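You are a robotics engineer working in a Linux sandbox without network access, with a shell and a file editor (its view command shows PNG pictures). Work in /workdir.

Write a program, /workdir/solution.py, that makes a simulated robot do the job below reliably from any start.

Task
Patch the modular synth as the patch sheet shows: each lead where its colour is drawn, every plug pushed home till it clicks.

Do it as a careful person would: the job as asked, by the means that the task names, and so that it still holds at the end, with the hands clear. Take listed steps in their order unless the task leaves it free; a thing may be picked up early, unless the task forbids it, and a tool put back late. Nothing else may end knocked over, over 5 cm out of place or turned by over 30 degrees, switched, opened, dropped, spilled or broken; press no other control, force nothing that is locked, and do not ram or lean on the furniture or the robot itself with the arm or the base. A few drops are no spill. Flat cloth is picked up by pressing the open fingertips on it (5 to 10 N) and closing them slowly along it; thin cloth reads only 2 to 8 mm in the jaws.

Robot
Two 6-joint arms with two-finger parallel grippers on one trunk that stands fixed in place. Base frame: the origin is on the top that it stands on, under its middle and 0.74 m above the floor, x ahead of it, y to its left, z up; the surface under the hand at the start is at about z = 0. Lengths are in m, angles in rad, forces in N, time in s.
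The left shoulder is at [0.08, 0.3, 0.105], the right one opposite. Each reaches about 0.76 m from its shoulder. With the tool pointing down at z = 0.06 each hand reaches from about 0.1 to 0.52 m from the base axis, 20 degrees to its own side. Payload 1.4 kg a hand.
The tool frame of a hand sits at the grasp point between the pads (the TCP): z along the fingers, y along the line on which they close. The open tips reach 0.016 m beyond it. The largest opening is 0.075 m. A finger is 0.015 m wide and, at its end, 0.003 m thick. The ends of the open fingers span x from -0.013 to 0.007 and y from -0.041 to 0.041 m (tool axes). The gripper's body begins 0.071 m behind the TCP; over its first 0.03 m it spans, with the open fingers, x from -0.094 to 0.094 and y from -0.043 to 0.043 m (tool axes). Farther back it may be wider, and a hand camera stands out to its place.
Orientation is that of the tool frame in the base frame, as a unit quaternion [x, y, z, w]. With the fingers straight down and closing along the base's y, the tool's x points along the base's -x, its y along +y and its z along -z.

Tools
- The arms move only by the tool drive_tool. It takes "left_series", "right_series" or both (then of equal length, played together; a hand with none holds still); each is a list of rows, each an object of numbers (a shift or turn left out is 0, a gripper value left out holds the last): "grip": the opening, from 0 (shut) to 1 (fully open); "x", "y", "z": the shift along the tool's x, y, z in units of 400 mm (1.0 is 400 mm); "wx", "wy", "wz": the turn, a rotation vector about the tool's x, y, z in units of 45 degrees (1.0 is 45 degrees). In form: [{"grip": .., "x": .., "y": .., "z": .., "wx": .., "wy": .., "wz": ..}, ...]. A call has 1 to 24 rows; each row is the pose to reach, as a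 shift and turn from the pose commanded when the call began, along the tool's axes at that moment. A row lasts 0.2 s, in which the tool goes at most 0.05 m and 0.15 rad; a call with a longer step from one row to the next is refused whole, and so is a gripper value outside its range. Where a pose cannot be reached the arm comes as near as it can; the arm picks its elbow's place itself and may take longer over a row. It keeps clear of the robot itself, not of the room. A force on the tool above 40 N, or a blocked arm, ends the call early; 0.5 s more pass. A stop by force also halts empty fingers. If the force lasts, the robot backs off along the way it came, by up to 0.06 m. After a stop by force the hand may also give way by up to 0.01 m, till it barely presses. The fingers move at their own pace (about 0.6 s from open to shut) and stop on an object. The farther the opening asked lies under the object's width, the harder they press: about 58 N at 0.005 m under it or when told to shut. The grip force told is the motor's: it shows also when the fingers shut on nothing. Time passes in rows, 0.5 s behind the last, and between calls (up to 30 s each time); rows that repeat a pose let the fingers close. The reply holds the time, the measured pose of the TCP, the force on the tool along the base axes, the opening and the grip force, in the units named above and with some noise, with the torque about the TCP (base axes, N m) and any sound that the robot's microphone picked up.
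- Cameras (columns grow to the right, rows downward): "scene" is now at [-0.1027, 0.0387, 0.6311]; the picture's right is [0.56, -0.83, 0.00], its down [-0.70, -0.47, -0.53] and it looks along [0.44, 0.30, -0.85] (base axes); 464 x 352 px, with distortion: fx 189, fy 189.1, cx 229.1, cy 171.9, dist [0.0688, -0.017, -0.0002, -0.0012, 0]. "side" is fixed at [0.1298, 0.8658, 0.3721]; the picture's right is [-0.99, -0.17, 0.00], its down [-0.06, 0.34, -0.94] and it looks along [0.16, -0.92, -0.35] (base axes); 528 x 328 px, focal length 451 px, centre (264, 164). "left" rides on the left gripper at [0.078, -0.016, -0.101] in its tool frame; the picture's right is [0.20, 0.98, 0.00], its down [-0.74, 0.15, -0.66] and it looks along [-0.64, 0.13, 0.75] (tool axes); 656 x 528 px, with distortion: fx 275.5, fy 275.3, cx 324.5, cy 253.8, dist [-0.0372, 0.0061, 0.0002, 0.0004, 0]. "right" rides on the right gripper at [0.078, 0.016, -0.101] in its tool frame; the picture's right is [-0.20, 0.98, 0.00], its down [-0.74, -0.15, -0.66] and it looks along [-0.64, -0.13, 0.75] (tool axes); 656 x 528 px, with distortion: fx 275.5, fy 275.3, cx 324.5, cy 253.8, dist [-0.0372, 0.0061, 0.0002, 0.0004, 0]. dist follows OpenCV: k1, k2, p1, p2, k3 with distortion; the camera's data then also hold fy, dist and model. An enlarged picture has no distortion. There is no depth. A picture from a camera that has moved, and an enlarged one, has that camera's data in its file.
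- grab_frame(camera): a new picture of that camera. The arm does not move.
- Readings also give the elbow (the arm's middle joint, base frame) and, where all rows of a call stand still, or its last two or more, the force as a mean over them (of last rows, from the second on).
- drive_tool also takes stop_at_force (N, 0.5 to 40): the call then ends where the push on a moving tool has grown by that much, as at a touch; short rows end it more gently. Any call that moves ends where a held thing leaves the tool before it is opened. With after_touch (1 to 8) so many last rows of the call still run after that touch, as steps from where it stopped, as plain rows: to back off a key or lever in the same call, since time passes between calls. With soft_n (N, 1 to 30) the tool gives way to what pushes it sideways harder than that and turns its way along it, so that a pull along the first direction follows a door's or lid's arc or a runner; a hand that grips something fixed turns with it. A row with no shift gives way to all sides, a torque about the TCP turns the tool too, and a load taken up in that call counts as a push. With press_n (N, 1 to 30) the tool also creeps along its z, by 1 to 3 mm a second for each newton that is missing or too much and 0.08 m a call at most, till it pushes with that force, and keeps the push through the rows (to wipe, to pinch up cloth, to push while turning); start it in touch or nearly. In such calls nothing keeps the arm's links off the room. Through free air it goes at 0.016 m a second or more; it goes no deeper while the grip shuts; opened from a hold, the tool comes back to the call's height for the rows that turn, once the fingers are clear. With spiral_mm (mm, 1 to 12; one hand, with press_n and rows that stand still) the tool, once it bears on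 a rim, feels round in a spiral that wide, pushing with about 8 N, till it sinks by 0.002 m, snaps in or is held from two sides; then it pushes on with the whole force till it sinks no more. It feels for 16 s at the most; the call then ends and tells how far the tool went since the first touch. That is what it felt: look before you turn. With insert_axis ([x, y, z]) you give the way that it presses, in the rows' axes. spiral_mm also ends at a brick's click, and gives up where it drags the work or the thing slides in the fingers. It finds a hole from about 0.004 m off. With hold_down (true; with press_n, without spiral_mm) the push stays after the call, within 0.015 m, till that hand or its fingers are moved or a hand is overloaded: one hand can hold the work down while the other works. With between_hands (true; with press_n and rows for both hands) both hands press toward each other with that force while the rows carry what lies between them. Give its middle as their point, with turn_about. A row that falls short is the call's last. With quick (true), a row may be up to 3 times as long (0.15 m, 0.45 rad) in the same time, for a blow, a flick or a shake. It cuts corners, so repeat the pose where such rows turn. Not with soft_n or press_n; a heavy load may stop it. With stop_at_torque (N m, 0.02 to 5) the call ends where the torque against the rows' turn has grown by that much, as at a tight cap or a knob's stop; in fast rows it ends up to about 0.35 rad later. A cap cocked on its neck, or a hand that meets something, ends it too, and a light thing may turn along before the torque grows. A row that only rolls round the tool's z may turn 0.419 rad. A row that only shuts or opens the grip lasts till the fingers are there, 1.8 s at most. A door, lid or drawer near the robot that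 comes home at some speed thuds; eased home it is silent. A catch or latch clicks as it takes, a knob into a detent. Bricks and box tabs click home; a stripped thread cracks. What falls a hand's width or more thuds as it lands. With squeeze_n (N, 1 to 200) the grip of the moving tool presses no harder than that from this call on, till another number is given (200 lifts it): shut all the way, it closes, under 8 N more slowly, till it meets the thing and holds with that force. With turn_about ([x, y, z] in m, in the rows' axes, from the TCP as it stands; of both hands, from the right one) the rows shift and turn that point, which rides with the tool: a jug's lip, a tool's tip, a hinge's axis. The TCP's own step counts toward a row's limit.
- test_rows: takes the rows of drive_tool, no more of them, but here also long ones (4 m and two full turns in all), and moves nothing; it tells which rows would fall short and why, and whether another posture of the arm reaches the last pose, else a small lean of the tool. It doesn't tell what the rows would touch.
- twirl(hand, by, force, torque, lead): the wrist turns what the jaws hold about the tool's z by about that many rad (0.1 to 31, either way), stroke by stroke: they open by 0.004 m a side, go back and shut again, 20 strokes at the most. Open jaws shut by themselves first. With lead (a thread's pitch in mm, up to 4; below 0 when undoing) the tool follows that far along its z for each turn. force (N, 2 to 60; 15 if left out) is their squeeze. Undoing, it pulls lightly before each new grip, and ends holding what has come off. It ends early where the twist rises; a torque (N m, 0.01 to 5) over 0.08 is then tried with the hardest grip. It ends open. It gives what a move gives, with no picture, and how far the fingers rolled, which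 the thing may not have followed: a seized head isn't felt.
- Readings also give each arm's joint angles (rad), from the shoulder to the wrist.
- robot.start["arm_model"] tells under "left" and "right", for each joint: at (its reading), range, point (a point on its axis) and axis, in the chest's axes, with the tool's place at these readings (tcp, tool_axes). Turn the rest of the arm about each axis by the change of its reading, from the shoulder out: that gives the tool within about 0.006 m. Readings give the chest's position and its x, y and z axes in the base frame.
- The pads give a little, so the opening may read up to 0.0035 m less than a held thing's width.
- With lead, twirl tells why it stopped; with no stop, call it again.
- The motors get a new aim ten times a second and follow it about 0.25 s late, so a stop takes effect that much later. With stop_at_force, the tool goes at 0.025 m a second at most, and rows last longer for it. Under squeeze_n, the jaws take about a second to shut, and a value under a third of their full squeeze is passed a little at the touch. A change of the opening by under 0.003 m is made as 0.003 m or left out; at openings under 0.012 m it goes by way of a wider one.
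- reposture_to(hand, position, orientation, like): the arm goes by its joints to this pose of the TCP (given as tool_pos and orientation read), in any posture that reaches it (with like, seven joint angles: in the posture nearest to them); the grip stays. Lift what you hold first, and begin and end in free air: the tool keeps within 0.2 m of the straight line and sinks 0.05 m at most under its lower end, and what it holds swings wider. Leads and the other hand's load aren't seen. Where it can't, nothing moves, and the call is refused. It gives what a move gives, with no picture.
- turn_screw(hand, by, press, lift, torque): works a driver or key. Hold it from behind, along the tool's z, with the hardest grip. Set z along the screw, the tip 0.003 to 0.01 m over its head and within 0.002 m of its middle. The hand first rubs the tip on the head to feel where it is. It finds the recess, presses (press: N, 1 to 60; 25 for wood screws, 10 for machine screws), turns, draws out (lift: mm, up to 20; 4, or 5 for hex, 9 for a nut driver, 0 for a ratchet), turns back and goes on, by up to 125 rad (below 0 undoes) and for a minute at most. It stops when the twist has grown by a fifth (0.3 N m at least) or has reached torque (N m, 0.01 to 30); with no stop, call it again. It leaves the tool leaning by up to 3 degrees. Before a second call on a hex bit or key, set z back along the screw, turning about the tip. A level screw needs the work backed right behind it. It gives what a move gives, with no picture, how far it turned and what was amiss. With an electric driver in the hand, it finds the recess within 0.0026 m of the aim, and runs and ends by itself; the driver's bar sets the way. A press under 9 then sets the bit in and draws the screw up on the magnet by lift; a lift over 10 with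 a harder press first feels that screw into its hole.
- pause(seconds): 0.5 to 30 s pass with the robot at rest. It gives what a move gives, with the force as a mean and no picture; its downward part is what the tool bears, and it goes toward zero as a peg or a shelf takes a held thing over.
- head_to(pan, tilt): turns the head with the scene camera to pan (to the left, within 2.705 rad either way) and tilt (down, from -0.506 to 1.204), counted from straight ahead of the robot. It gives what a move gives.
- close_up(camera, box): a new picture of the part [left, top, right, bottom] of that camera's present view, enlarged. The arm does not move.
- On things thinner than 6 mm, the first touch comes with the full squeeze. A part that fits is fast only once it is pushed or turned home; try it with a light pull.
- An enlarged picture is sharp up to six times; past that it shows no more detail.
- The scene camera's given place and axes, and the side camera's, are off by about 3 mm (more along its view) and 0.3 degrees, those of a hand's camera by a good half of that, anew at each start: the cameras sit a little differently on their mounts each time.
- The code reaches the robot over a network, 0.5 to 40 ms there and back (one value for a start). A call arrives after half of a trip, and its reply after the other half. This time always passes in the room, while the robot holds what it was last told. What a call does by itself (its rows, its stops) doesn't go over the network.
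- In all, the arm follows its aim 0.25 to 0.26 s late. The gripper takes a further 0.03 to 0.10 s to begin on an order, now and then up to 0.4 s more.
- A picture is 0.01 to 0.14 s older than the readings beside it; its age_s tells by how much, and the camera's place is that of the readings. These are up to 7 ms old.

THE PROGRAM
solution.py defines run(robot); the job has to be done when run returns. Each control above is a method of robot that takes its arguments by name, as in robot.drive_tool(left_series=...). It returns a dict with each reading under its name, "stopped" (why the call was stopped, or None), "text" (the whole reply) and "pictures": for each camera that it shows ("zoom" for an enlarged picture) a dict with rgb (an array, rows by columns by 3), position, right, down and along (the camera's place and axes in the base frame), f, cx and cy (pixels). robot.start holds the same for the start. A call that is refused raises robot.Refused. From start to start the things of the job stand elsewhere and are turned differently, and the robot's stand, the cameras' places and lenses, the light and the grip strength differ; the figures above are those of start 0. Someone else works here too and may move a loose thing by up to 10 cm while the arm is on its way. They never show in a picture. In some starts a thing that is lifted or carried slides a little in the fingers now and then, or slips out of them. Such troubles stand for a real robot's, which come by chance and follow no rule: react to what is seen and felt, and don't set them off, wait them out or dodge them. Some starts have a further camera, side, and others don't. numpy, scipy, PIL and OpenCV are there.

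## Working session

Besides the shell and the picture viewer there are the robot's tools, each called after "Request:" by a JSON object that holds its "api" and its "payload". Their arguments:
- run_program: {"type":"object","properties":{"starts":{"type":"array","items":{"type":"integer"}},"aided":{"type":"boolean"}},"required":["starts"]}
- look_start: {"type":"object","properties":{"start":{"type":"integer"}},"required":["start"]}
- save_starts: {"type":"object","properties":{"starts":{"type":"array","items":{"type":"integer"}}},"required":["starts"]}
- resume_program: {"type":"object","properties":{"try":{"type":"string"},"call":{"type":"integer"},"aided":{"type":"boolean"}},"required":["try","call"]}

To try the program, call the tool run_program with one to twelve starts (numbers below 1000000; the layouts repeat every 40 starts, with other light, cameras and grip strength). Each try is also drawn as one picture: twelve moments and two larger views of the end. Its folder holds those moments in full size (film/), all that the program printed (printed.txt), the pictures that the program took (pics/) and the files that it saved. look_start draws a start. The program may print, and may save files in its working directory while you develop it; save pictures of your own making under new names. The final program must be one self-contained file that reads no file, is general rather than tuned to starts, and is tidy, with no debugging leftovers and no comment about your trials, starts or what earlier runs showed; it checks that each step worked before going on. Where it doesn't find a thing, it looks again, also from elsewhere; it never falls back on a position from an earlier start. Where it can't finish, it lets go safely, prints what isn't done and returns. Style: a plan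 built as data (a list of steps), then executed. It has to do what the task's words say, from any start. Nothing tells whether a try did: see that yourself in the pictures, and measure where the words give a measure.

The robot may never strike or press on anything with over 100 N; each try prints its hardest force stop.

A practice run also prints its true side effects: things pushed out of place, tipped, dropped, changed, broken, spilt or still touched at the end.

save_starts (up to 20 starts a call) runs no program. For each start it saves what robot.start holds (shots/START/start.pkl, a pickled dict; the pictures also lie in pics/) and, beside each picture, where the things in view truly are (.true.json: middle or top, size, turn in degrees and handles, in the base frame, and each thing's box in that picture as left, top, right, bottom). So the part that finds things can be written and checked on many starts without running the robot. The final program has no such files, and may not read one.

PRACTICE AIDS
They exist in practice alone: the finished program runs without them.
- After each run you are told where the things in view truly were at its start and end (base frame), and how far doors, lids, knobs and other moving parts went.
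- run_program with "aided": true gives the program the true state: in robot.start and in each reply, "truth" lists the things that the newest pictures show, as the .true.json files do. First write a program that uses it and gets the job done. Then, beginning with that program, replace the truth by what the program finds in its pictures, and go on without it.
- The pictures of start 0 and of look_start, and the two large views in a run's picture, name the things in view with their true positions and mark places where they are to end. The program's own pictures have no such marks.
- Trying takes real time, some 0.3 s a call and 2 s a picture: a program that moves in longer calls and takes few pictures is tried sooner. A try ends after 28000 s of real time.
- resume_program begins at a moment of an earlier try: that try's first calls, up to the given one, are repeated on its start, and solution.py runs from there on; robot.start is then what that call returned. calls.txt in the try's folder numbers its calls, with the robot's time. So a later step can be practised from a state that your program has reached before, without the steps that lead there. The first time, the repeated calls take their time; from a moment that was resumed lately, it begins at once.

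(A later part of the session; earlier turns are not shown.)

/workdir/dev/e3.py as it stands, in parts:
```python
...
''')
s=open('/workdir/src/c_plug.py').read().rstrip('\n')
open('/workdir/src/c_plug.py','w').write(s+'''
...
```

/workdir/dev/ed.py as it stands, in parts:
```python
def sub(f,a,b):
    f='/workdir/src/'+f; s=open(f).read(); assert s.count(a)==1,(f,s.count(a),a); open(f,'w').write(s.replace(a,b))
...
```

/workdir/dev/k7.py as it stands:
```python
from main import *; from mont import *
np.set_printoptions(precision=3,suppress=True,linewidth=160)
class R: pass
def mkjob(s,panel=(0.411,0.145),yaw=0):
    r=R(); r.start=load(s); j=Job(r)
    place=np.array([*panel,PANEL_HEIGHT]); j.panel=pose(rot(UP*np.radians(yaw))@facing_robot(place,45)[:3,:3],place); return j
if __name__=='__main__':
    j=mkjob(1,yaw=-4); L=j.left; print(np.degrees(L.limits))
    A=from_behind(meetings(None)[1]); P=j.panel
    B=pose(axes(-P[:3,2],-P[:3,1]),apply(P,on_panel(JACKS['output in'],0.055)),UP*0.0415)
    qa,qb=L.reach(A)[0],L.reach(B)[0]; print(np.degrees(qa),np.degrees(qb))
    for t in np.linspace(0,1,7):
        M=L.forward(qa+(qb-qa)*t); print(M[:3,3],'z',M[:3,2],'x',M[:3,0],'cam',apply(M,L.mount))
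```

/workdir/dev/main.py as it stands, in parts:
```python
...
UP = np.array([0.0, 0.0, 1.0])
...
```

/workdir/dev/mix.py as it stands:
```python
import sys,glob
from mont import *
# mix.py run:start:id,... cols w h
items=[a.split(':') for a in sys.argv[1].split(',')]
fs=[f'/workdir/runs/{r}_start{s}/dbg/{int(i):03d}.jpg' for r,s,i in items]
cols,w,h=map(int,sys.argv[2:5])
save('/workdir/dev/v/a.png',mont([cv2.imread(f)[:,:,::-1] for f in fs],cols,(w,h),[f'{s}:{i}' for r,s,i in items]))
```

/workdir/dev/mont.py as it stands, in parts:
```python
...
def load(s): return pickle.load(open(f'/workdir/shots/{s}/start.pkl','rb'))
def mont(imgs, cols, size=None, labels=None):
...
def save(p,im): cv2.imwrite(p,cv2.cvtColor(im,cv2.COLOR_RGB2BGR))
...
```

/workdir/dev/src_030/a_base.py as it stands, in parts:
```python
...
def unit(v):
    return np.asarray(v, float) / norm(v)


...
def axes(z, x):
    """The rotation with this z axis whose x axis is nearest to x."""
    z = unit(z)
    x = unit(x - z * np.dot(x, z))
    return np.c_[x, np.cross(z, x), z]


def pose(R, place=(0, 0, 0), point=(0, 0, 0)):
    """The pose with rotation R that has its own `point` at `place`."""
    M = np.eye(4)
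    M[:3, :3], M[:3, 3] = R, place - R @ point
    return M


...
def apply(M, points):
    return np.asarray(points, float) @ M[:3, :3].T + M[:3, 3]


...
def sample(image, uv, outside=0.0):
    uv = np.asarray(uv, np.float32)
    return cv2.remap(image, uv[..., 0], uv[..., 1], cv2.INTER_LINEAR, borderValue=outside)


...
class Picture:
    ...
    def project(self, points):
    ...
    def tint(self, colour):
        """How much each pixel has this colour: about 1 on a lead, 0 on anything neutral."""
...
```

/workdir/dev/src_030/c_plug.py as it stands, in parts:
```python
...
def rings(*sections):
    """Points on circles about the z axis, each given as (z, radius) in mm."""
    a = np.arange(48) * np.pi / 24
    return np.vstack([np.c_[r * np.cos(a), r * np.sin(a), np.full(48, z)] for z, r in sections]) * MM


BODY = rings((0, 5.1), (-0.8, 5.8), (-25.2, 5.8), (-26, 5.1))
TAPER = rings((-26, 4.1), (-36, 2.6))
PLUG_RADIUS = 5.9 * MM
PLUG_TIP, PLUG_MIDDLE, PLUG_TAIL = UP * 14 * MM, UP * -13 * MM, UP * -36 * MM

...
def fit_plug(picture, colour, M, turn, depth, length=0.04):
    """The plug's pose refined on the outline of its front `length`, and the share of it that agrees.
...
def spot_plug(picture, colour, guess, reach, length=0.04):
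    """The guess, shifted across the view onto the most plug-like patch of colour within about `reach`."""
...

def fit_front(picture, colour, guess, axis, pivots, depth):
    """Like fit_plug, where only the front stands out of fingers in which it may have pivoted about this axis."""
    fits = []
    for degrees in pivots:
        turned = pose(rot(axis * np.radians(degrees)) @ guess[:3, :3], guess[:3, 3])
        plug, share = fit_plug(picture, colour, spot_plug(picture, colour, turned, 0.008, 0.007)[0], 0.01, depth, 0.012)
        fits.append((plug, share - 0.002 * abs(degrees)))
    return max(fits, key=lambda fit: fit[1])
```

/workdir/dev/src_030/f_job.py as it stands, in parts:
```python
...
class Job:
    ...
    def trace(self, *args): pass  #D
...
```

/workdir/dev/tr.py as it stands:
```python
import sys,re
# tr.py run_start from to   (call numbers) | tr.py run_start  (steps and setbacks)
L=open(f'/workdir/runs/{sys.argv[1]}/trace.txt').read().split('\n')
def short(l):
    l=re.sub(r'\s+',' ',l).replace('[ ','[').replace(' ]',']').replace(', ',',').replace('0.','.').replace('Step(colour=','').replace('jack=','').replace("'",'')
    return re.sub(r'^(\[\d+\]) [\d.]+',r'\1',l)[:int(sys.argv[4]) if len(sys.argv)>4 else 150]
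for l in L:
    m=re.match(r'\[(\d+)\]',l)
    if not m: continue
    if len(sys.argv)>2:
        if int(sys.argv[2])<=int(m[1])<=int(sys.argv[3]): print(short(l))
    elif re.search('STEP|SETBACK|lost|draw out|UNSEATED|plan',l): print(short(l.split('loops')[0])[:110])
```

View /workdir/runs/030_start65/film.png

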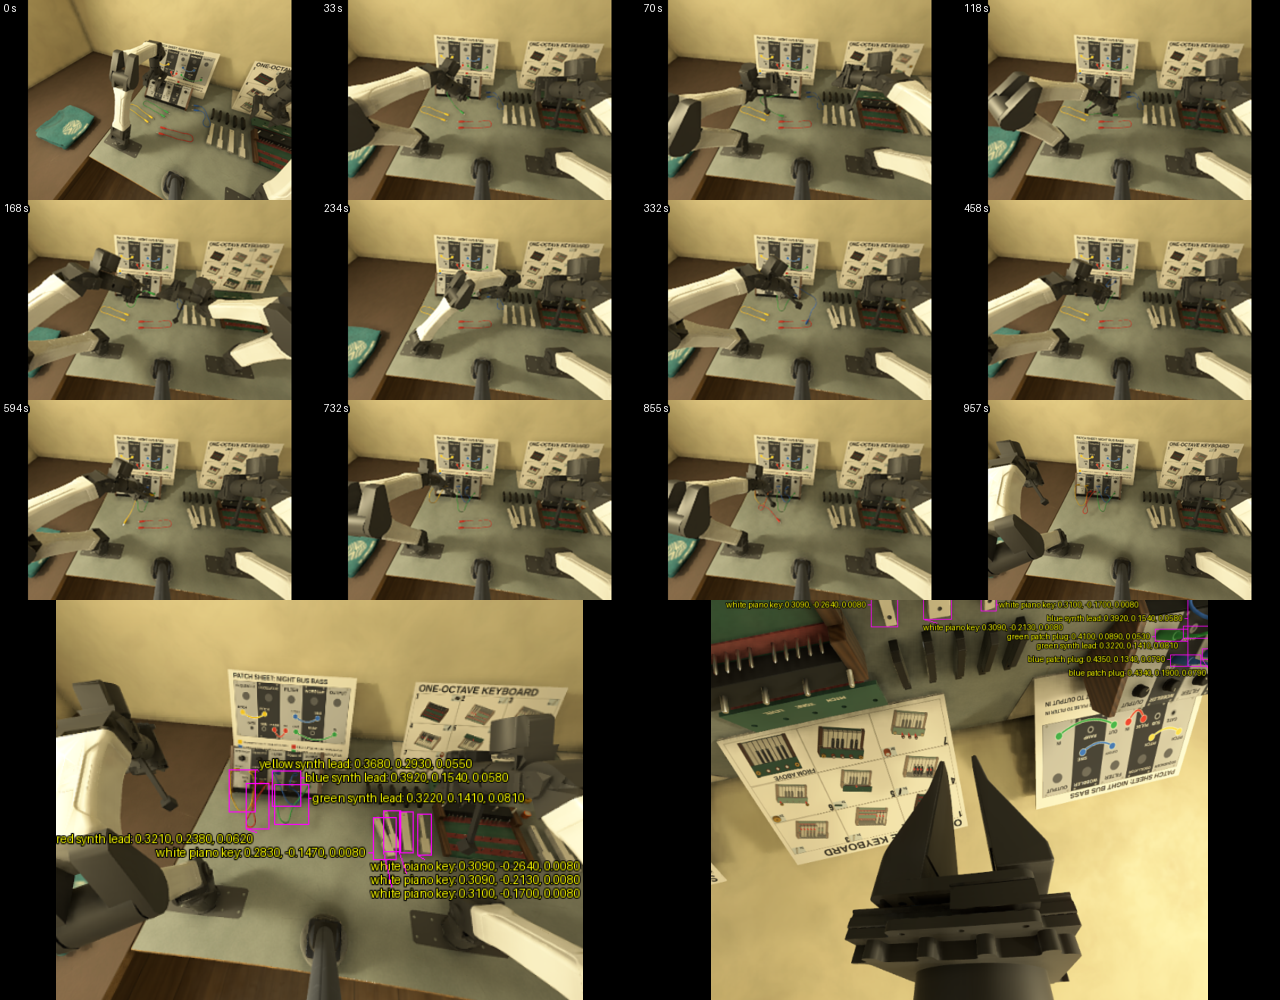

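```bash
cd /workdir/dev; cat p4.py; ls ../runs/030_start65/pics | grep -v json | awk -F_ '$1>195 && $1<345' | tr '\n' ' '
```

```text
from k7 import *
import glob,json,re,sys
from PIL import Image
def pic(f,cast,err=0.0):
    d=json.load(open(f[:-4]+'.json')); d['rgb']=np.array(Image.open(f))[...,:3]; return Picture(d,cast,err)
if __name__=='__main__':
    j=mkjob(2); L=j.left; ims=[]
    fs=sorted(glob.glob('/workdir/runs/027_start2/pics/*_left.png'))
    for f in fs[1::14][:4]:
        p=pic(f,L.cast,L.camera_error); tool=pose(p.R@L.first_view.R.T@L.first_pose[:3,:3],p.position,L.mount)
        p.leave_out(apply(tool,SILHOUETTE)); im=p.rgb.copy(); im[np.isnan(p.grey),0]+=90; ims.append(np.clip(im,0,255).astype(np.uint8))
    save('v/a.png',mont(ims[:2],2,(500,400),['','']))
197_zoom.png 199_zoom.png 212_left.png 215_left.png 217_left.png 219_left.png 221_left.png 223_left.png 244_zoom.png 245_zoom.png 246_zoom.png 247_zoom.png 252_zoom.png 256_zoom.png 260_zoom.png 262_zoom.png 297_zoom.png 298_zoom.png 299_zoom.png 300_zoom.png 311_zoom.png 314_zoom.png 316_zoom.png 319_zoom.png 341_zoom.png 342_zoom.png 343_zoom.png 344_zoom.png 
```

```bash
cd /workdir/dev; python3 - <<'EOF'
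import cv2
from mont import *
ids=(245,298,342)
save('v/a.png',mont([cv2.imread(f'/workdir/runs/030_start65/pics/{i}_zoom.png')[:,:,::-1] for i in ids],3,(600,470),ids))
EOF
python3 - <<'EOF'
import json,glob
for s in range(40):
    f=glob.glob(f'/workdir/shots/{s}/pics/*scene.true.json') or glob.glob(f'/workdir/shots/{s}/*scene*.true.json')
    T=json.load(open(f[0]))
    if s==0: print(str(T)[:400])
    T=T if isinstance(T,list) else T.get('things',T)
    P=[(t['name'].split()[0],[round(x,2) for x in t['middle'][:2]]) for t in T if 'plug' in t['name'] and t['middle'][1]<0.05]
    if P: print(s,P)
EOF
```

```text
{'time_s': 0.0, 'things': [{'name': 'yellow synth lead', 'centre': [0.24, 0.356, 0.004], 'corners': [[0.241, 0.274, 0.006], [0.266, 0.42, 0.005], [0.242, 0.426, 0.007], [0.205, 0.28, 0.005]], 'top_z': 0.007, 'box': [207, 150, 228, 172]}, {'name': 'yellow patch plug', 'centre': [0.201, 0.257, 0.006], 'size': [0.012, 0.012, 0.05], 'yaw': -11.0, 'tilt': 90, 'foot_top_z': [-0.001, 0.012], 'box': [221,Traceback (most recent call last):
  File "<stdin>", line 7, in <module>
KeyError: 'middle'
```

View /workdir/dev/v/a.png

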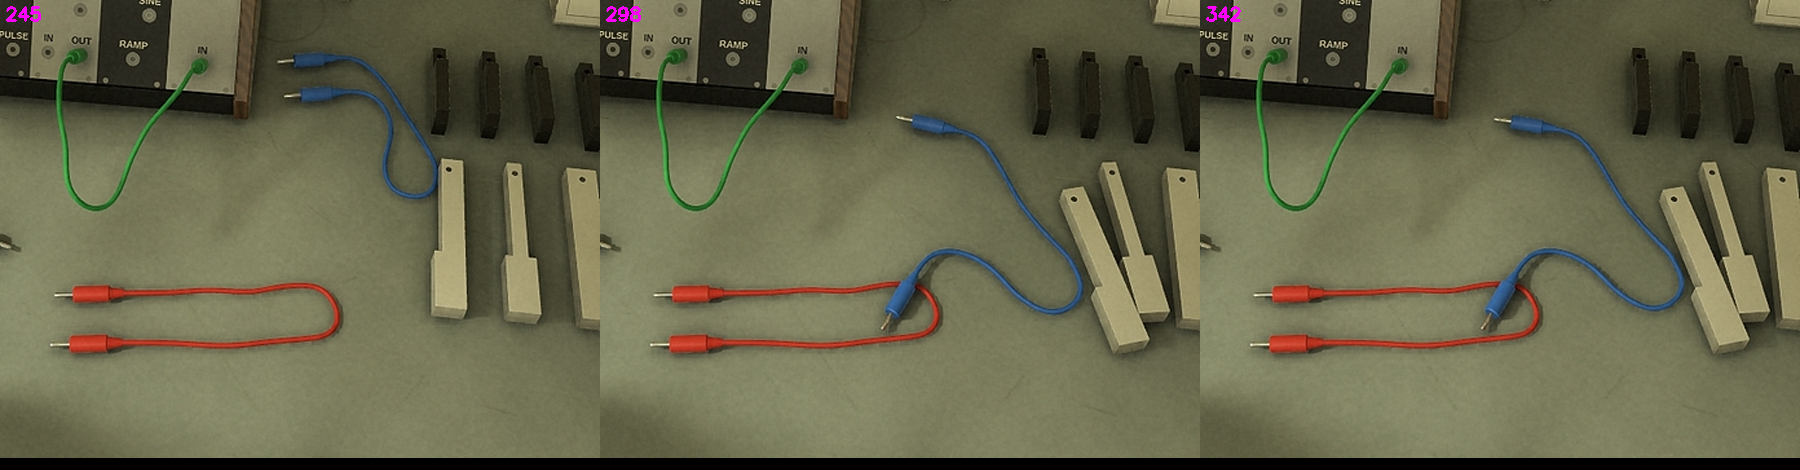

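```bash
cd /workdir/dev; python3 - <<'EOF'
import re,glob,numpy as np
for f in sorted(glob.glob('/workdir/runs/0[23]*_start*/trace.txt')):
    if int(f.split('/')[3][:3])<26: continue
    L=open(f).read().split('\n')
    for i,l in enumerate(L):
        if i+1<len(L) and 'snap' in L[i+1] and ' err ' in l and i+2<len(L):
            m=re.search(r'(left|right) \[(.*?)\] err \[(.*?)\] F \[(.*?)\]',l)
            e=np.array(m[3].split(','),float);F=np.array(m[4].split(','),float)
            if np.linalg.norm(F)>6 and np.linalg.norm(e)>6 and 'w 0.0 ' not in l:
                print(f.split('/')[3],l.split()[0],m[1],m[2],'|F| %.1f |e| %.1f proj %.1f'%(np.linalg.norm(F),np.linalg.norm(e),e@F/np.linalg.norm(F)))
EOF
for a in "65 100 114" "65 425 444" "49 100 110" "49 345 355" "49 580 593"; do set -- $a; echo "== $1"; python3 tr.py 030_start$1 $2 $3 140 | grep -v route| sed 's/stops so far.*//'; done
```

```text
027_start1 [589] left 0.406 0.147 0.175 |F| 6.4 |e| 33.4 proj 32.9
027_start1 [596] left 0.338 0.069 0.141 |F| 8.1 |e| 26.3 proj 25.3
027_start1 [900] left 0.328 0.102 0.142 |F| 7.7 |e| 8.5 proj 2.3
027_start2 [189] left 0.273 0.314 0.219 |F| 9.1 |e| 28.3 proj 17.3
027_start2 [198] left 0.264 0.176 0.128 |F| 6.6 |e| 27.4 proj 25.1
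027_start2 [250] left 0.262 0.145 0.153 |F| 6.6 |e| 33.1 proj 25.1
027_start2 [256] left 0.224 0.145 0.103 |F| 7.3 |e| 35.9 proj 34.2
027_start2 [288] left 0.267 0.149 0.176 |F| 9.7 |e| 41.5 proj 31.2
027_start5 [798] left 0.167 0.205 0.07  |F| 8.0 |e| 32.5 proj 31.8
027_start5 [847] left 0.163 0.214 0.062 |F| 8.0 |e| 20.4 proj 15.7
027_start5 [894] left 0.163 0.211 0.062 |F| 10.4 |e| 21.6 proj 18.0
029_start41 [407] left 0.362 0.196 0.086 |F| 7.1 |e| 22.8 proj 15.1
029_start8 [341] right 0.277 0.06  0.195 |F| 6.7 |e| 6.7 proj 1.0
030_start31 [205] left 0.291 0.147 0.196 |F| 11.4 |e| 36.6 proj 32.4
030_start42 [222] left 0.301 0.21  0.204 |F| 8.3 |e| 20.8 proj 20.8
030_start42 [269] left 0.254 0.175 0.14  |F| 7.3 |e| 18.5 proj 13.6
030_start42 [310] left 0.241 0.158 0.126 |F| 7.6 |e| 27.9 proj 26.0
030_start42 [349] left 0.246 0.158 0.131 |F| 6.2 |e| 25.2 proj 24.3
030_start48 [810] left 0.372 0.184 0.063 |F| 18.2 |e| 14.4 proj 13.6
030_start51 [525] left 0.152 0.003 0.349 |F| 6.4 |e| 22.8 proj 22.0
030_start51 [590] left  0.16  -0.023  0.344 |F| 8.7 |e| 26.6 proj 26.4
030_start51 [654] left  0.153 -0.     0.349 |F| 6.9 |e| 21.1 proj 20.9
030_start65 [228] left  0.431 -0.026  0.069 |F| 6.3 |e| 12.3 proj -3.3
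030_start81 [774] left 0.359 0.231 0.102 |F| 17.2 |e| 20.8 proj 20.3
== 65
[105] <020> plugs green [.82] [(([.275,.089]),(-96.0),([[.,-55.,.,.]]))]
[106] grip left .022 .0216
[108] left [.276 .113 .075] err [-1.1,.4,-2.1] F [-.5,.4,1.0] w .0216
[109] <021> watch left .39 .32 [.8 -14.7 13.8] [-3. . 9.] in tool [.1 4. 66.9]
[110] left [.278 .095 .048] err [3.3,-3.5,.3] F [2.5,-.7,.4] w .0216
[111] <022> watch left .53 .28 [-.1 -1.7 -3.2] [-. . 1.] in tool [2.4 -3.6 37.9]
[112] left [.275 .094 .024] err [1.5,-2.6,.2] F [.8,.9,2.0] w .0216
[113] grip left 0 .0052
[113] SETBACK green output in the left hands opening reads 5.2 mm: it has no proper hold
[114] <023> snap
== 65
[425] grip right .018 .018
[426] right [.254 .015 .188] err [4.0,-1.5,-2.5] F [.5,-.6,1.6] w .018
[427] <077> watch right .42 .49 [. 3. 2.6] [-17. 9. -19.] in tool [.5 8.4 72.6]
[430] right [.251 .059 .206] err [-2.8,2.2,-.1] F [.5,-2.3,-.9] w .018
[431] <078> watch right .25 .26 [1.3 -5. -7.4] [-3. 2. -4.] in tool [-.5 -11.5 41.]
[432] <079> watch right .27 .31 [.4 -5.7 -7.9] [. . .] in tool [.2 -12.1 4.1]
[433] right [.271 .064 .192] err [2.3,-.2,.2] F [-1.4,.1,.6] w .018
[434] <080> watch right .33 .3 [-.3 -1.9 -7.2] [-3. 2. -4.] in tool [6.3 -5.2 19.9]
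[435] right [.267 .063 .186] err [-.6,.1,.6] F [-1.7,-2.3,-1.1] w .018
[436] <081> watch right .27 .33 [-1. 1.9 -.2] [-3. 2. -4.] in tool [1.5 .8 21.6]
[437] grip right 0 .0
[438] grip right .018 .018
[439] right [.253 .057 .191] err [.6,-.4,-2.6] F [.2,-.1,-1.6] w .018
[440] <082> watch right .23 .31 [-1. .3 1.6] [-. . -.] in tool [-1.7 3.5 35.9]
[441] right [.268 .067 .188] err [1.1,-1.1,.9] F [-.9,-2.1,-1.5] w .018
[442] <083> watch right .27 .2 [1.1 -.6 8.1] [-3. 2. -4.] in tool [-4.4 5. 15.7]
[443] <084> watch right .32 .26 [-.1 -.6 8.4] [-3. 2. -4.] in tool [-3.8 5.3 14.7]
[443] SETBACK blue wobbler sine the right hands camera doesnt show the blue plug where it should be
[444] <085> snap
== 49
[104] <020> plugs green [.86,.51] [(([.238,.106]),(-108.0),([[.044,-55. ,. ,.]]))]
[105] grip left .022 .0221
[107] left [.244 .127 .075] err [-1.2,-.6,-2.2] F [-.1,.1,.9] w .0221
[108] <021> watch left .24 .24 [15.4 1.4 -7.2] [5. -2. 2.] in tool [3.7 16. 71.2]
[109] <022> watch left .26 .07 [7.8 -.2 -3.7] [-. . 1.] in tool [25.6 9.2 7.6]
[109] SETBACK green output in the left hands camera doesnt show the green plug where it should be
[110] <023> snap
== 49
[345] <070> plugs blue [.92,.64] [(([.257,.104]),(-12.0),([[.621,-55. ,. ,-.003]]))]
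[346] grip left .022 .0221
[348] left [.273 .122 .082] err [7.3,-3.9,5.3] F [-2.5,1.1,-1.0] w .0221
[349] <071> watch left .37 .31 [8.1 -6.9 3.7] [1. -. 12.] in tool [21.2 3.3 74.1]
[351] left [.269 .12 .034] err [.4,.1,-4.4] F [2.8,.7,-.1] w .0221
[352] <072> watch left .41 .32 [-.8 -4.3 7.5] [-1. . 3.] in tool [-13.2 3.1 29.9]
[353] left [.27 .117 .034] err [3.1,1.4,7.9] F [2.4,4.1,7.6] w .0219
[354] grip left 0 .0039
[354] SETBACK blue wobbler sine the left hands opening reads 3.9 mm: it has no proper hold
[355] <073> snap
== 49
[580] right [.264 .057 .173] err [1.2,-.8,-6.8] F [.1,-.2,1.8] w .0179
[581] <119> watch right .64 .75 [-4.9 -5.6 -3.] [5. -2. 5.] in tool [-.3 6.5 63.8]
[582] right [.27 .08 .173] err [-1.3,-.1,-.0] F [-2.6,-.9,.0] w .0179
[583] <120> watch right .62 .54 [3.2 -1.4 -.2] [. -. .] in tool [-3.3 -3.3 4.4]
[584] right [.28 .097 .175] err [.7,-.5,-.1] F [-1.7,-2.6,.2] w .0179
[585] <121> watch right .58 .3 [2.6 -.7 -1.5] [-3. 1. -3.] in tool [-.1 -2.4 2.7]
[586] grip right 0 .0048
[587] grip right .0179 .0179
[588] right [.275 .077 .176] err [1.3,.8,1.7] F [1.5,2.6,-.7] w .0179
[589] <122> watch right .62 .65 [-1.038 .214 .594] [3. -1. 4.] in tool [2.6 .4 41.2]
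[590] right [.281 .093 .17] err [.5,-2.2,-4.0] F [-1.2,-1.6,1.1] w .0179
[591] <123> watch right .56 .22 [-.5 1.9 -2.] [-3. 1. -3.] in tool [. 3.1 26.4]
[592] <124> watch right .6 .26 [1.7 -.7 -.4] [. -. -.] in tool [-3.2 2.3 24.6]
[592] SETBACK yellow oscillator pitch the right hands camera doesnt show the yellow plug where it should be
[593] <125> snap
```

```bash
cd /workdir/dev; python3 mix.py 030:65:21,030:65:22,030:49:21,030:49:22,030:49:71,030:49:72,030:65:77,030:65:78,030:65:81,030:49:120,030:49:121,030:49:123 4 470 380
```

```text
(no output)
```

View /workdir/dev/v/a.png

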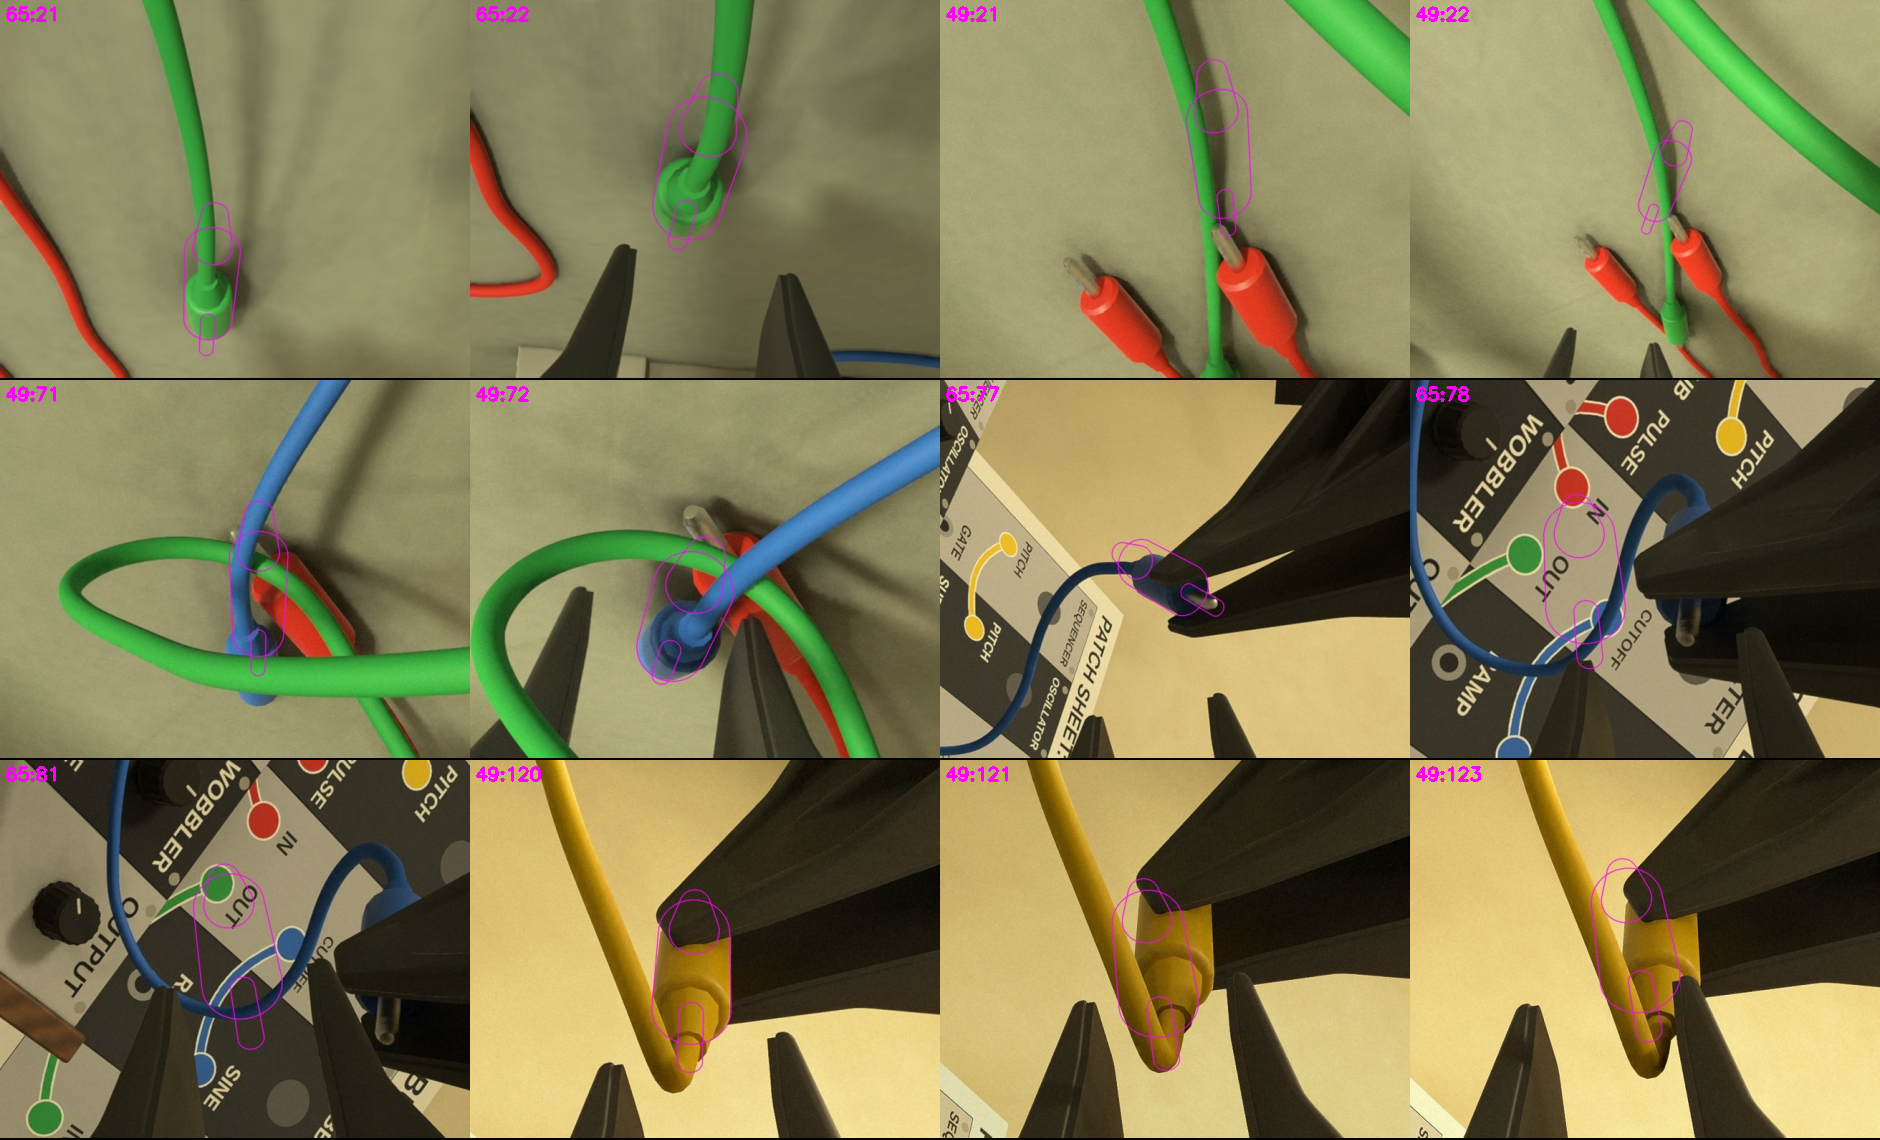

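```bash
cd /workdir/dev; python3 tr.py 030_start49 545 572 150 | grep -E "plugs|watch"; python3 tr.py 030_start47 535 640 120 | grep -E "in hand|roll" | cut -c1-90 | head -32; cat > st5.py <<'EOF'
import re,glob,sys,numpy as np
rows=[]
for f in sorted(sum((glob.glob(f'/workdir/runs/{r}_start*/trace.txt') for r in sys.argv[1:]),[])):
    L=open(f).read().split('\n'); pick=False
    for i,l in enumerate(L):
        if ' plugs ' in l: pick=True; W=[]
        if pick and 'watch left' in l: W.append(l)
        if pick and 'grip left 0 ' in l:
            pick=False
            m=re.search(r'err \[(.*?)\] F \[(.*?)\]',L[i-1])
            if not m or not W: continue
            e=np.array(m[1].split(','),float);F=np.array(m[2].split(','),float)
            sh=[float(w.split('watch left')[1].split()[1]) for w in W]
            rows.append((f.split('/')[3],re.search(r'<(\d+)>',W[0])[1],sh[0],sh[-1],e[2],F[2],float(l.split()[-1])*1000))
print(len(rows),'picks; err z quartiles',np.percentile([r[4] for r in rows],[5,25,50,75,95]),'Fz',np.percentile([r[5] for r in rows],[5,25,50,75,95]))
for r in rows:
    if r[2]<0.65 or r[3]<0.65 or r[4]>5.5 or not 8<r[6]<11.8: print(*[round(x,2) if isinstance(x,float) else x for x in r])
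EOF
python3 st5.py 029 030
```

```text
[556] <115> plugs yellow [.5] [(([.204,.268]),(66.0),([[.05,8. ,. ,.]]))]
[560] <116> watch left .5 .34 [-9.1 -23.8 3.4] [2. -1. -8.] in tool [-16.9 -1.8 66.2]
[563] <117> watch left .61 .75 [-5.9 -6.7 2.6] [9. -6. -4.] in tool [4.2 -1.9 27.1]
[565] <118> watch left .71 .76 [-4.2 -.5 -1.9] [3. -2. 1.] in tool [7.5 -5.4 31.3]
[535] roll -50
[548] <108> in hand .62 [-.7 -. 29.3] [.032 -. .999] tip [6. 2.6 62.8]
[551] <109> in hand .91 [-.2 -1.1 29.7] [.032 -. .999] tip [-.2 2.7 23.5]
[553] <110> in hand .89 [-.2 -1.5 29.6] [.032 -. .999] tip [-.4 .1 8.9]
[555] <111> in hand .79 [-.1 -1.3 29.7] [.032 -. .999] tip [1. 3.1 -2.4]
[558] <112> in hand .89 [.9 -1.4 28.1] [.032 -. .999] tip [-2.8 -5.3 5.8]
[560] <113> in hand .89 [.9 -1.1 28.1] [.032 -. .999] tip [. -1.9 7.5]
[562] <114> in hand .87 [.8 -1.4 28.] [.032 -. .999] tip [-.4 .5 -3.4]
[564] <115> in hand .81 [.7 -1.3 28.] [.032 -. .999] tip [-.3 .5 -4.9]
[567] <116> in hand .87 [1. -2. 28.3] [.032 -. .999] tip [-.2 1.3 6.]
[569] <117> in hand .85 [.9 -1.3 28.1] [.032 -. .999] tip [1.5 .9 -1.1]
[571] <118> in hand .85 [.9 -1.3 28.1] [.032 -. .999] tip [1.6 .8 -1.]
[574] <119> in hand .79 [1.1 -1.6 27.3] [.032 -. .999] tip [2.7 -1.4 5.2]
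[576] <120> in hand .87 [1.3 -1.7 27.5] [.032 -. .999] tip [.5 -2. 3.4]
[578] <121> in hand .81 [1.3 -1.2 27.4] [.032 -. .999] tip [1.6 -.8 7.5]
[580] <122> in hand .83 [1.1 -1.1 27.2] [.032 -. .999] tip [.553 -.985 -.68]
[582] <123> in hand .85 [1.1 -1.5 27.3] [.032 -. .999] tip [.4 -.939 -.964]
[585] <124> in hand .83 [1.4 -2. 26.5] [.032 -. .999] tip [3.2 1.5 12.9]
[587] <125> in hand .74 [1.7 -1.8 26.6] [.032 -. .999] tip [1.9 1.7 9.6]
[589] <126> in hand .83 [1.5 -1.3 26.5] [.032 -. .999] tip [.3 . -2.5]
[591] <127> in hand .74 [1.7 -1.7 26.6] [.032 -. .999] tip [.3 . -3.3]
[594] <128> in hand .89 [1.7 -1.9 26.7] [.032 -. .999] tip [1.4 -3.8 6.5]
[596] <129> in hand .89 [1.6 -1.4 26.6] [.032 -. .999] tip [.9 -3. 5.2]
[598] <130> in hand .8 [1.6 -1.6 26.6] [.032 -. .999] tip [-1. 1.1 8.7]
[600] <131> in hand .81 [1.8 -1.6 26.7] [.032 -. .999] tip [-4.7 -.6 .9]
[603] <132> in hand .81 [1.2 -1.7 27.2] [.032 -. .999] tip [-.7 3.2 8.6]
[605] <133> in hand .83 [1.2 -1.7 27.2] [.032 -. .999] tip [.9 4.3 9.2]
[607] <134> in hand .83 [1.5 -1.9 27.3] [.032 -. .999] tip [-2.2 -.4 9.7]
[609] <135> in hand .89 [1.3 -1.7 27.1] [.032 -. .999] tip [-2.5 -3.4 .4]
[612] <136> in hand .83 [1.3 -1.6 27.5] [.032 -.001 .999] tip [-.1 4.5 8.5]
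[614] <137> in hand .8 [1.2 -1.7 27.5] [.032 -.001 .999] tip [.6 2.3 7.4]
[616] <138> in hand .77 [1.2 -1.7 27.5] [.032 -.001 .999] tip [2.6 1.4 .2]
154 picks; err z quartiles [-1.135  0.325  1.6    2.775  5.9  ] Fz [0.165 1.4   3.4   7.375 9.835]
029_start41 031 0.95 0.95 7.0 8.0 10.2
029_start45 047 0.51 0.49 3.2 0.8 10.5
029_start7 147 0.83 0.83 2.9 1.7 1.9
030_start27 116 1.0 0.87 5.9 10.6 10.6
030_start31 071 0.71 0.78 6.7 4.4 8.3
030_start31 076 0.97 0.65 7.4 6.4 0.0
030_start42 101 0.85 0.83 5.9 0.5 9.9
030_start49 071 0.31 0.32 7.9 7.6 3.9
030_start49 116 0.34 0.76 3.0 4.5 10.4
030_start51 057 0.91 0.96 5.6 7.1 10.3
030_start51 076 0.95 0.94 11.3 9.4 8.3
030_start65 021 0.32 0.28 0.2 2.0 5.2
030_start65 049 0.96 0.82 9.2 1.2 0.0
030_start65 055 0.96 0.95 5.9 6.0 10.4
```

```bash
cd /workdir/dev; python3 mix.py 030:49:116,030:49:117,030:49:118,029:45:47,030:47:114,030:47:115,030:47:123,030:47:127 4 470 380; python3 tr.py 030_start47 548 592 120 | grep -E "left \[|panel" | sed 's/stops so far.*//' | head -40; python3 tr.py 030_start47 670 817 120 | grep -E "in hand|roll|push" | cut -c1-90 | tail -22
```

```text
[548] panel .54 .16 [.441 .096 .084] [-.713 -.055 .699]
[550] left [.366 -.017 .09] err [1.3,.9,.1] F [.1,-1.0,1.4] w .0106
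[551] panel .49 .18 [.441 .097 .082] [-.707 -.075 .704]
[552] left [.375 -.017 .079] err [-.5,-.5,.9] F [-1.6,2.2,-.7] w .0106
[553] panel .48 .21 [.441 .095 .082] [-.705 -.074 .705]
[554] left [.385 -.018 .072] err [-1.4,-1.3,4.7] F [-4.1,1.8,4.7] w .0106
[555] panel .46 .24 [.44 .095 .082] [-.704 -.079 .706]
[556] left [.372 -.017 .077] err [.0,2.1,-8.4] F [1.1,.7,-.4] w .0106
[557] left [.375 -.015 .073] err [-2.3,2.3,-4.9] F [.6,-2.7,-.1] w .0106
[558] panel .45 .23 [.44 .095 .082] [-.705 -.079 .705]
[559] left [.376 -.018 .076] err [-.8,-.1,-1.2] F [-.3,1.4,-1.2] w .0106
[560] panel .47 .23 [.44 .095 .082] [-.705 -.077 .705]
[561] left [.385 -.016 .069] err [-1.3,-.0,2.8] F [-1.7,.4,2.5] w .0106
[562] panel .45 .2 [.44 .095 .082] [-.704 -.08 .705]
[563] left [.387 -.016 .068] err [-5.0,-.7,5.2] F [-4.3,2.4,5.2] w .0106
[564] panel .46 .18 [.44 .095 .081] [-.703 -.078 .707]
[565] left [.369 -.019 .081] err [.7,-.7,-5.9] F [.9,.3,-1.5] w .0106
[566] left [.379 -.017 .077] err [2.1,1.3,-.6] F [.2,-.4,.5] w .0106
[567] panel .47 .24 [.441 .095 .082] [-.705 -.075 .705]
[568] left [.384 -.018 .071] err [-2.3,-3.0,5.2] F [-5.9,1.1,8.3] w .0106
[569] panel .46 .19 [.44 .095 .082] [-.705 -.078 .705]
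[570] left [.384 -.018 .071] err [-6.2,-.6,6.1] F [-8.3,1.7,9.2] w .0106
[571] panel .47 .18 [.441 .095 .082] [-.703 -.079 .706]
[572] left [.376 -.022 .08] err [2.2,-2.9,-1.8] F [.1,.4,-1.0] w .0106
[573] left [.379 -.019 .074] err [1.5,-2.2,-2.8] F [.9,-3.1,-.3] w .0106
[574] panel .46 .22 [.441 .096 .082] [-.706 -.076 .704]
[575] left [.378 -.019 .074] err [.0,-2.0,-4.0] F [1.2,-2.9,-.1] w .0106
[576] panel .46 .16 [.44 .093 .083] [-.706 -.072 .704]
[577] left [.376 -.02 .076] err [-.4,-1.7,-1.6] F [1.6,-2.5,.9] w .0106
[578] panel .47 .16 [.439 .093 .082] [-.706 -.071 .704]
[579] left [.383 -.017 .07] err [-2.3,-.6,3.6] F [-3.0,-.2,5.3] w .0106
[580] panel .45 .21 [.44 .095 .082] [-.704 -.078 .706]
[581] left [.383 -.017 .069] err [-6.1,-.6,6.2] F [-7.3,.5,9.3] w .0106
[582] panel .46 .2 [.441 .095 .082] [-.703 -.078 .706]
[583] left [.374 -.018 .081] err [1.1,.1,1.5] F [.4,-.4,-.8] w .0106
[584] left [.376 -.02 .081] err [-.4,-1.6,3.7] F [-1.2,2.2,.3] w .0106
[585] panel .47 .19 [.441 .095 .082] [-.705 -.077 .705]
[586] left [.378 -.018 .079] err [-.3,-1.4,2.2] F [-.4,.5,1.4] w .0106
[587] panel .47 .17 [.44 .095 .082] [-.705 -.077 .705]
[588] left [.386 -.016 .068] err [-2.0,-2.3,3.1] F [-1.8,-.1,3.7] w .0106
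[768] <176> in hand .87 [-.6 -1.3 28.8] [.031 -. 1.] tip [-1.1 1. -4.4]
[770] <177> in hand .85 [-.6 -1.2 28.8] [.031 -. 1.] tip [-1. .9 -5.6]
[773] <178> in hand .83 [-.4 -1.5 28.9] [.031 -. 1.] tip [2.4 2.9 6.8]
[775] <179> in hand .87 [-.8 -1.4 28.7] [.031 -. 1.] tip [-2.5 -2.7 4.8]
[777] <180> in hand .87 [-.6 -1.3 28.8] [.031 -. 1.] tip [-1.1 .5 5.8]
[779] <181> in hand .83 [-.6 -1.5 28.9] [.031 -. 1.] tip [2.2 -.4 -2.3]
[781] <182> in hand .85 [-.7 -1.1 28.8] [.031 -. 1.] tip [2.3 -.3 -2.4]
[784] <183> in hand .87 [.5 -1.9 27.3] [.031 -. 1.] tip [3.1 2.1 11.8]
[786] <184> in hand .89 [.5 -1.4 27.3] [.031 -. 1.] tip [.5 .4 8.6]
[788] <185> in hand .87 [.5 -1.6 27.3] [.031 -. 1.] tip [-2.5 -2.2 -.6]
[791] <186> in hand .87 [.4 -1.6 26.8] [.031 -. 1.] tip [-.5 2.5 9.3]
[793] <187> in hand .8 [.8 -1.6 27.] [.031 -.001 1.] tip [2.2 2.9 .1]
[796] <188> in hand .8 [.4 -1.8 26.8] [.031 -.001 1.] tip [2.8 2.5 7.9]
[798] <189> in hand .89 [.4 -1.6 26.8] [.031 -.001 1.] tip [-3.9 -4.3 6.4]
[800] <190> in hand .87 [.4 -1.7 26.8] [.031 -.001 1.] tip [-2. 1.8 6.7]
[802] <191> in hand .74 [.7 -1.9 27.] [.031 -.001 1.] tip [1. -4. -.1]
[805] <192> in hand .87 [.6 -1.6 26.7] [.031 -.001 1.] tip [1. -3.2 1.2]
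[807] <193> in hand .83 [.8 -1.2 26.8] [.031 -.001 1.] tip [1.1 -.6 8.5]
[809] <194> in hand .8 [.6 -1.4 26.7] [.031 -.001 1.] tip [-. .2 -3.]
[811] <195> in hand .85 [.7 -1.6 26.8] [.031 -.001 1.] tip [-.1 .3 -4.6]
[812] push 22 stopped in row 8 [1.4,-.4,-1.9] heard: snap
[813] <196> in hand .89 [.9 -2. 27.] [.031 -.001 1.] tip [.5 .2 -14.3]
```

View /workdir/dev/v/a.png

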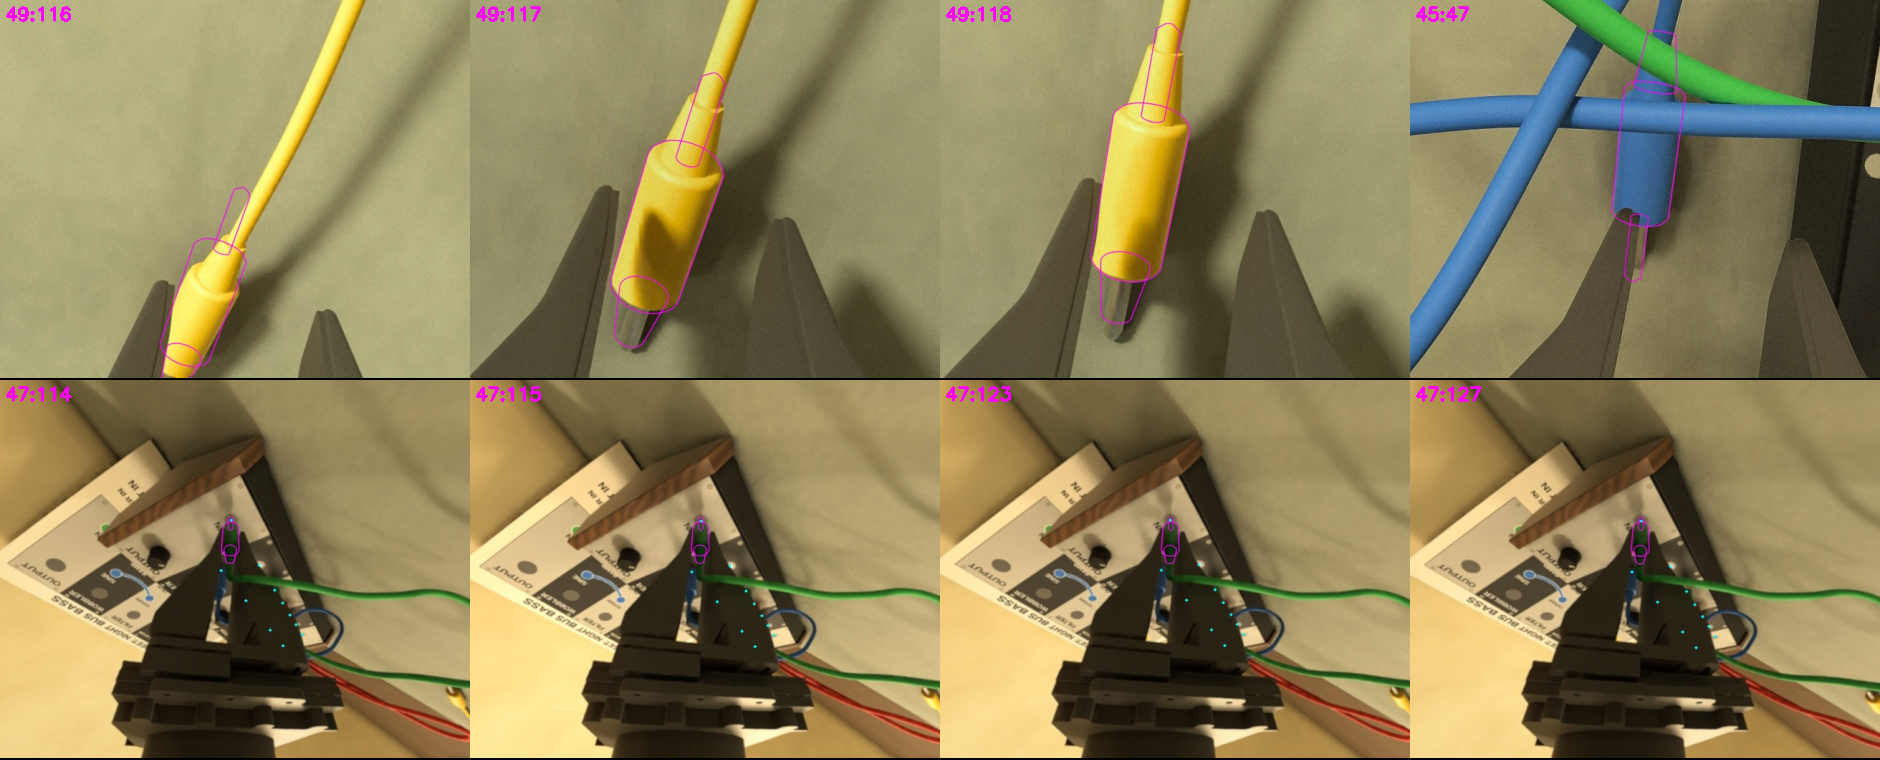

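```bash
cd /workdir/dev; cat ed.py k7.py; ls ../runs/030_start65/pics | head -8; grep -l UNSEATED ../runs/*/trace.txt; python3 - <<'EOF'
from ed import *
sub('c_plug.py','''def fit_front(''','''def fit_lying(picture, colour, guess, reach, depth):
    """Like fit_plug, for a plug on the table, which may lie the other way round or stand tilted on its pin."""
    middle, ahead = apply(guess, PLUG_MIDDLE), guess[:3, 2]
    guesses = [(guess, 0.0)]
    for sense, tilt in product((1, -1), np.radians([0, 25, 45, 65])):
        direction = sense * unit(ahead * [1, 1, 0]) * np.cos(tilt) - UP * np.sin(tilt)
        guesses.append((pose(axes(direction, UP), middle + UP * 0.02 * (ahead[2] - direction[2]), PLUG_MIDDLE), 0.1))
    best = (-1, guess, 0.0, 0.0)
    for M, handicap in guesses:
        spotted, match = spot_plug(picture, colour, M, reach)
        plug, share = fit_plug(picture, colour, spotted, 0.12, depth)
        taper, pin = sample(picture.tint(colour), picture.project(apply(plug, [TAPER * 0.98, PIN]))).mean(1)
        best = max(best, (share + 0.3 * (taper - pin) - handicap, plug, match, share), key=lambda fit: fit[0])
        if best[0] > 0.85:
            break
    return best[1:]


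def fit_front(''')
sub('c_plug.py','''TAPER = rings((-26, 4.1), (-36, 2.6))
''','''TAPER = rings((-26, 4.1), (-36, 2.6))
PIN = rings((7, 1), (12, 1))
''')
EOF
```

```text
def sub(f,a,b):
    f='/workdir/src/'+f; s=open(f).read(); assert s.count(a)==1,(f,s.count(a),a); open(f,'w').write(s.replace(a,b))
def cut(f,a,b,new):
    f='/workdir/src/'+f; s=open(f).read(); i=s.index(a); j=s.index(b,i); open(f,'w').write(s[:i]+new+s[j:])
from main import *; from mont import *
np.set_printoptions(precision=3,suppress=True,linewidth=160)
class R: pass
def mkjob(s,panel=(0.411,0.145),yaw=0):
    r=R(); r.start=load(s); j=Job(r)
    place=np.array([*panel,PANEL_HEIGHT]); j.panel=pose(rot(UP*np.radians(yaw))@facing_robot(place,45)[:3,:3],place); return j
if __name__=='__main__':
    j=mkjob(1,yaw=-4); L=j.left; print(np.degrees(L.limits))
    A=from_behind(meetings(None)[1]); P=j.panel
    B=pose(axes(-P[:3,2],-P[:3,1]),apply(P,on_panel(JACKS['output in'],0.055)),UP*0.0415)
    qa,qb=L.reach(A)[0],L.reach(B)[0]; print(np.degrees(qa),np.degrees(qb))
    for t in np.linspace(0,1,7):
        M=L.forward(qa+(qb-qa)*t); print(M[:3,3],'z',M[:3,2],'x',M[:3,0],'cam',apply(M,L.mount))
000_left.json
000_left.png
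000_right.json
000_right.png
000_scene.json
000_scene.png
000_side.json
000_side.png
../runs/030_start51/trace.txt
```

```bash
cd /workdir/dev; python3 - <<'EOF'
from ed import *
sub('c_plug.py','''        taper, pin = sample(picture.tint(colour), picture.project(apply(plug, [TAPER * 0.98, PIN]))).mean(1)
''','''        taper, pin = sample(picture.tint(colour), picture.project(apply(plug, ENDS))).mean(1)
''')
sub('c_plug.py','''PIN = rings((7, 1), (12, 1))
''','''ENDS = np.array([rings((-30, 1.5), (-37, 1)), rings((7, 1), (12, 1))])
''')
EOF
python3 build.py; cat ../runs/030_start65/pics/252_zoom.json | tr -d '\n ' | cut -c1-600
```

```text
{"position":[0.354,0.0165,0.1582],"right":[0.8457,0.3692,0.3854],"down":[0.0273,-0.7512,0.6596],"along":[0.533,-0.5472,-0.6453],"f":988.9,"cx":328.2,"cy":818.5,"age_s":0.036}
```

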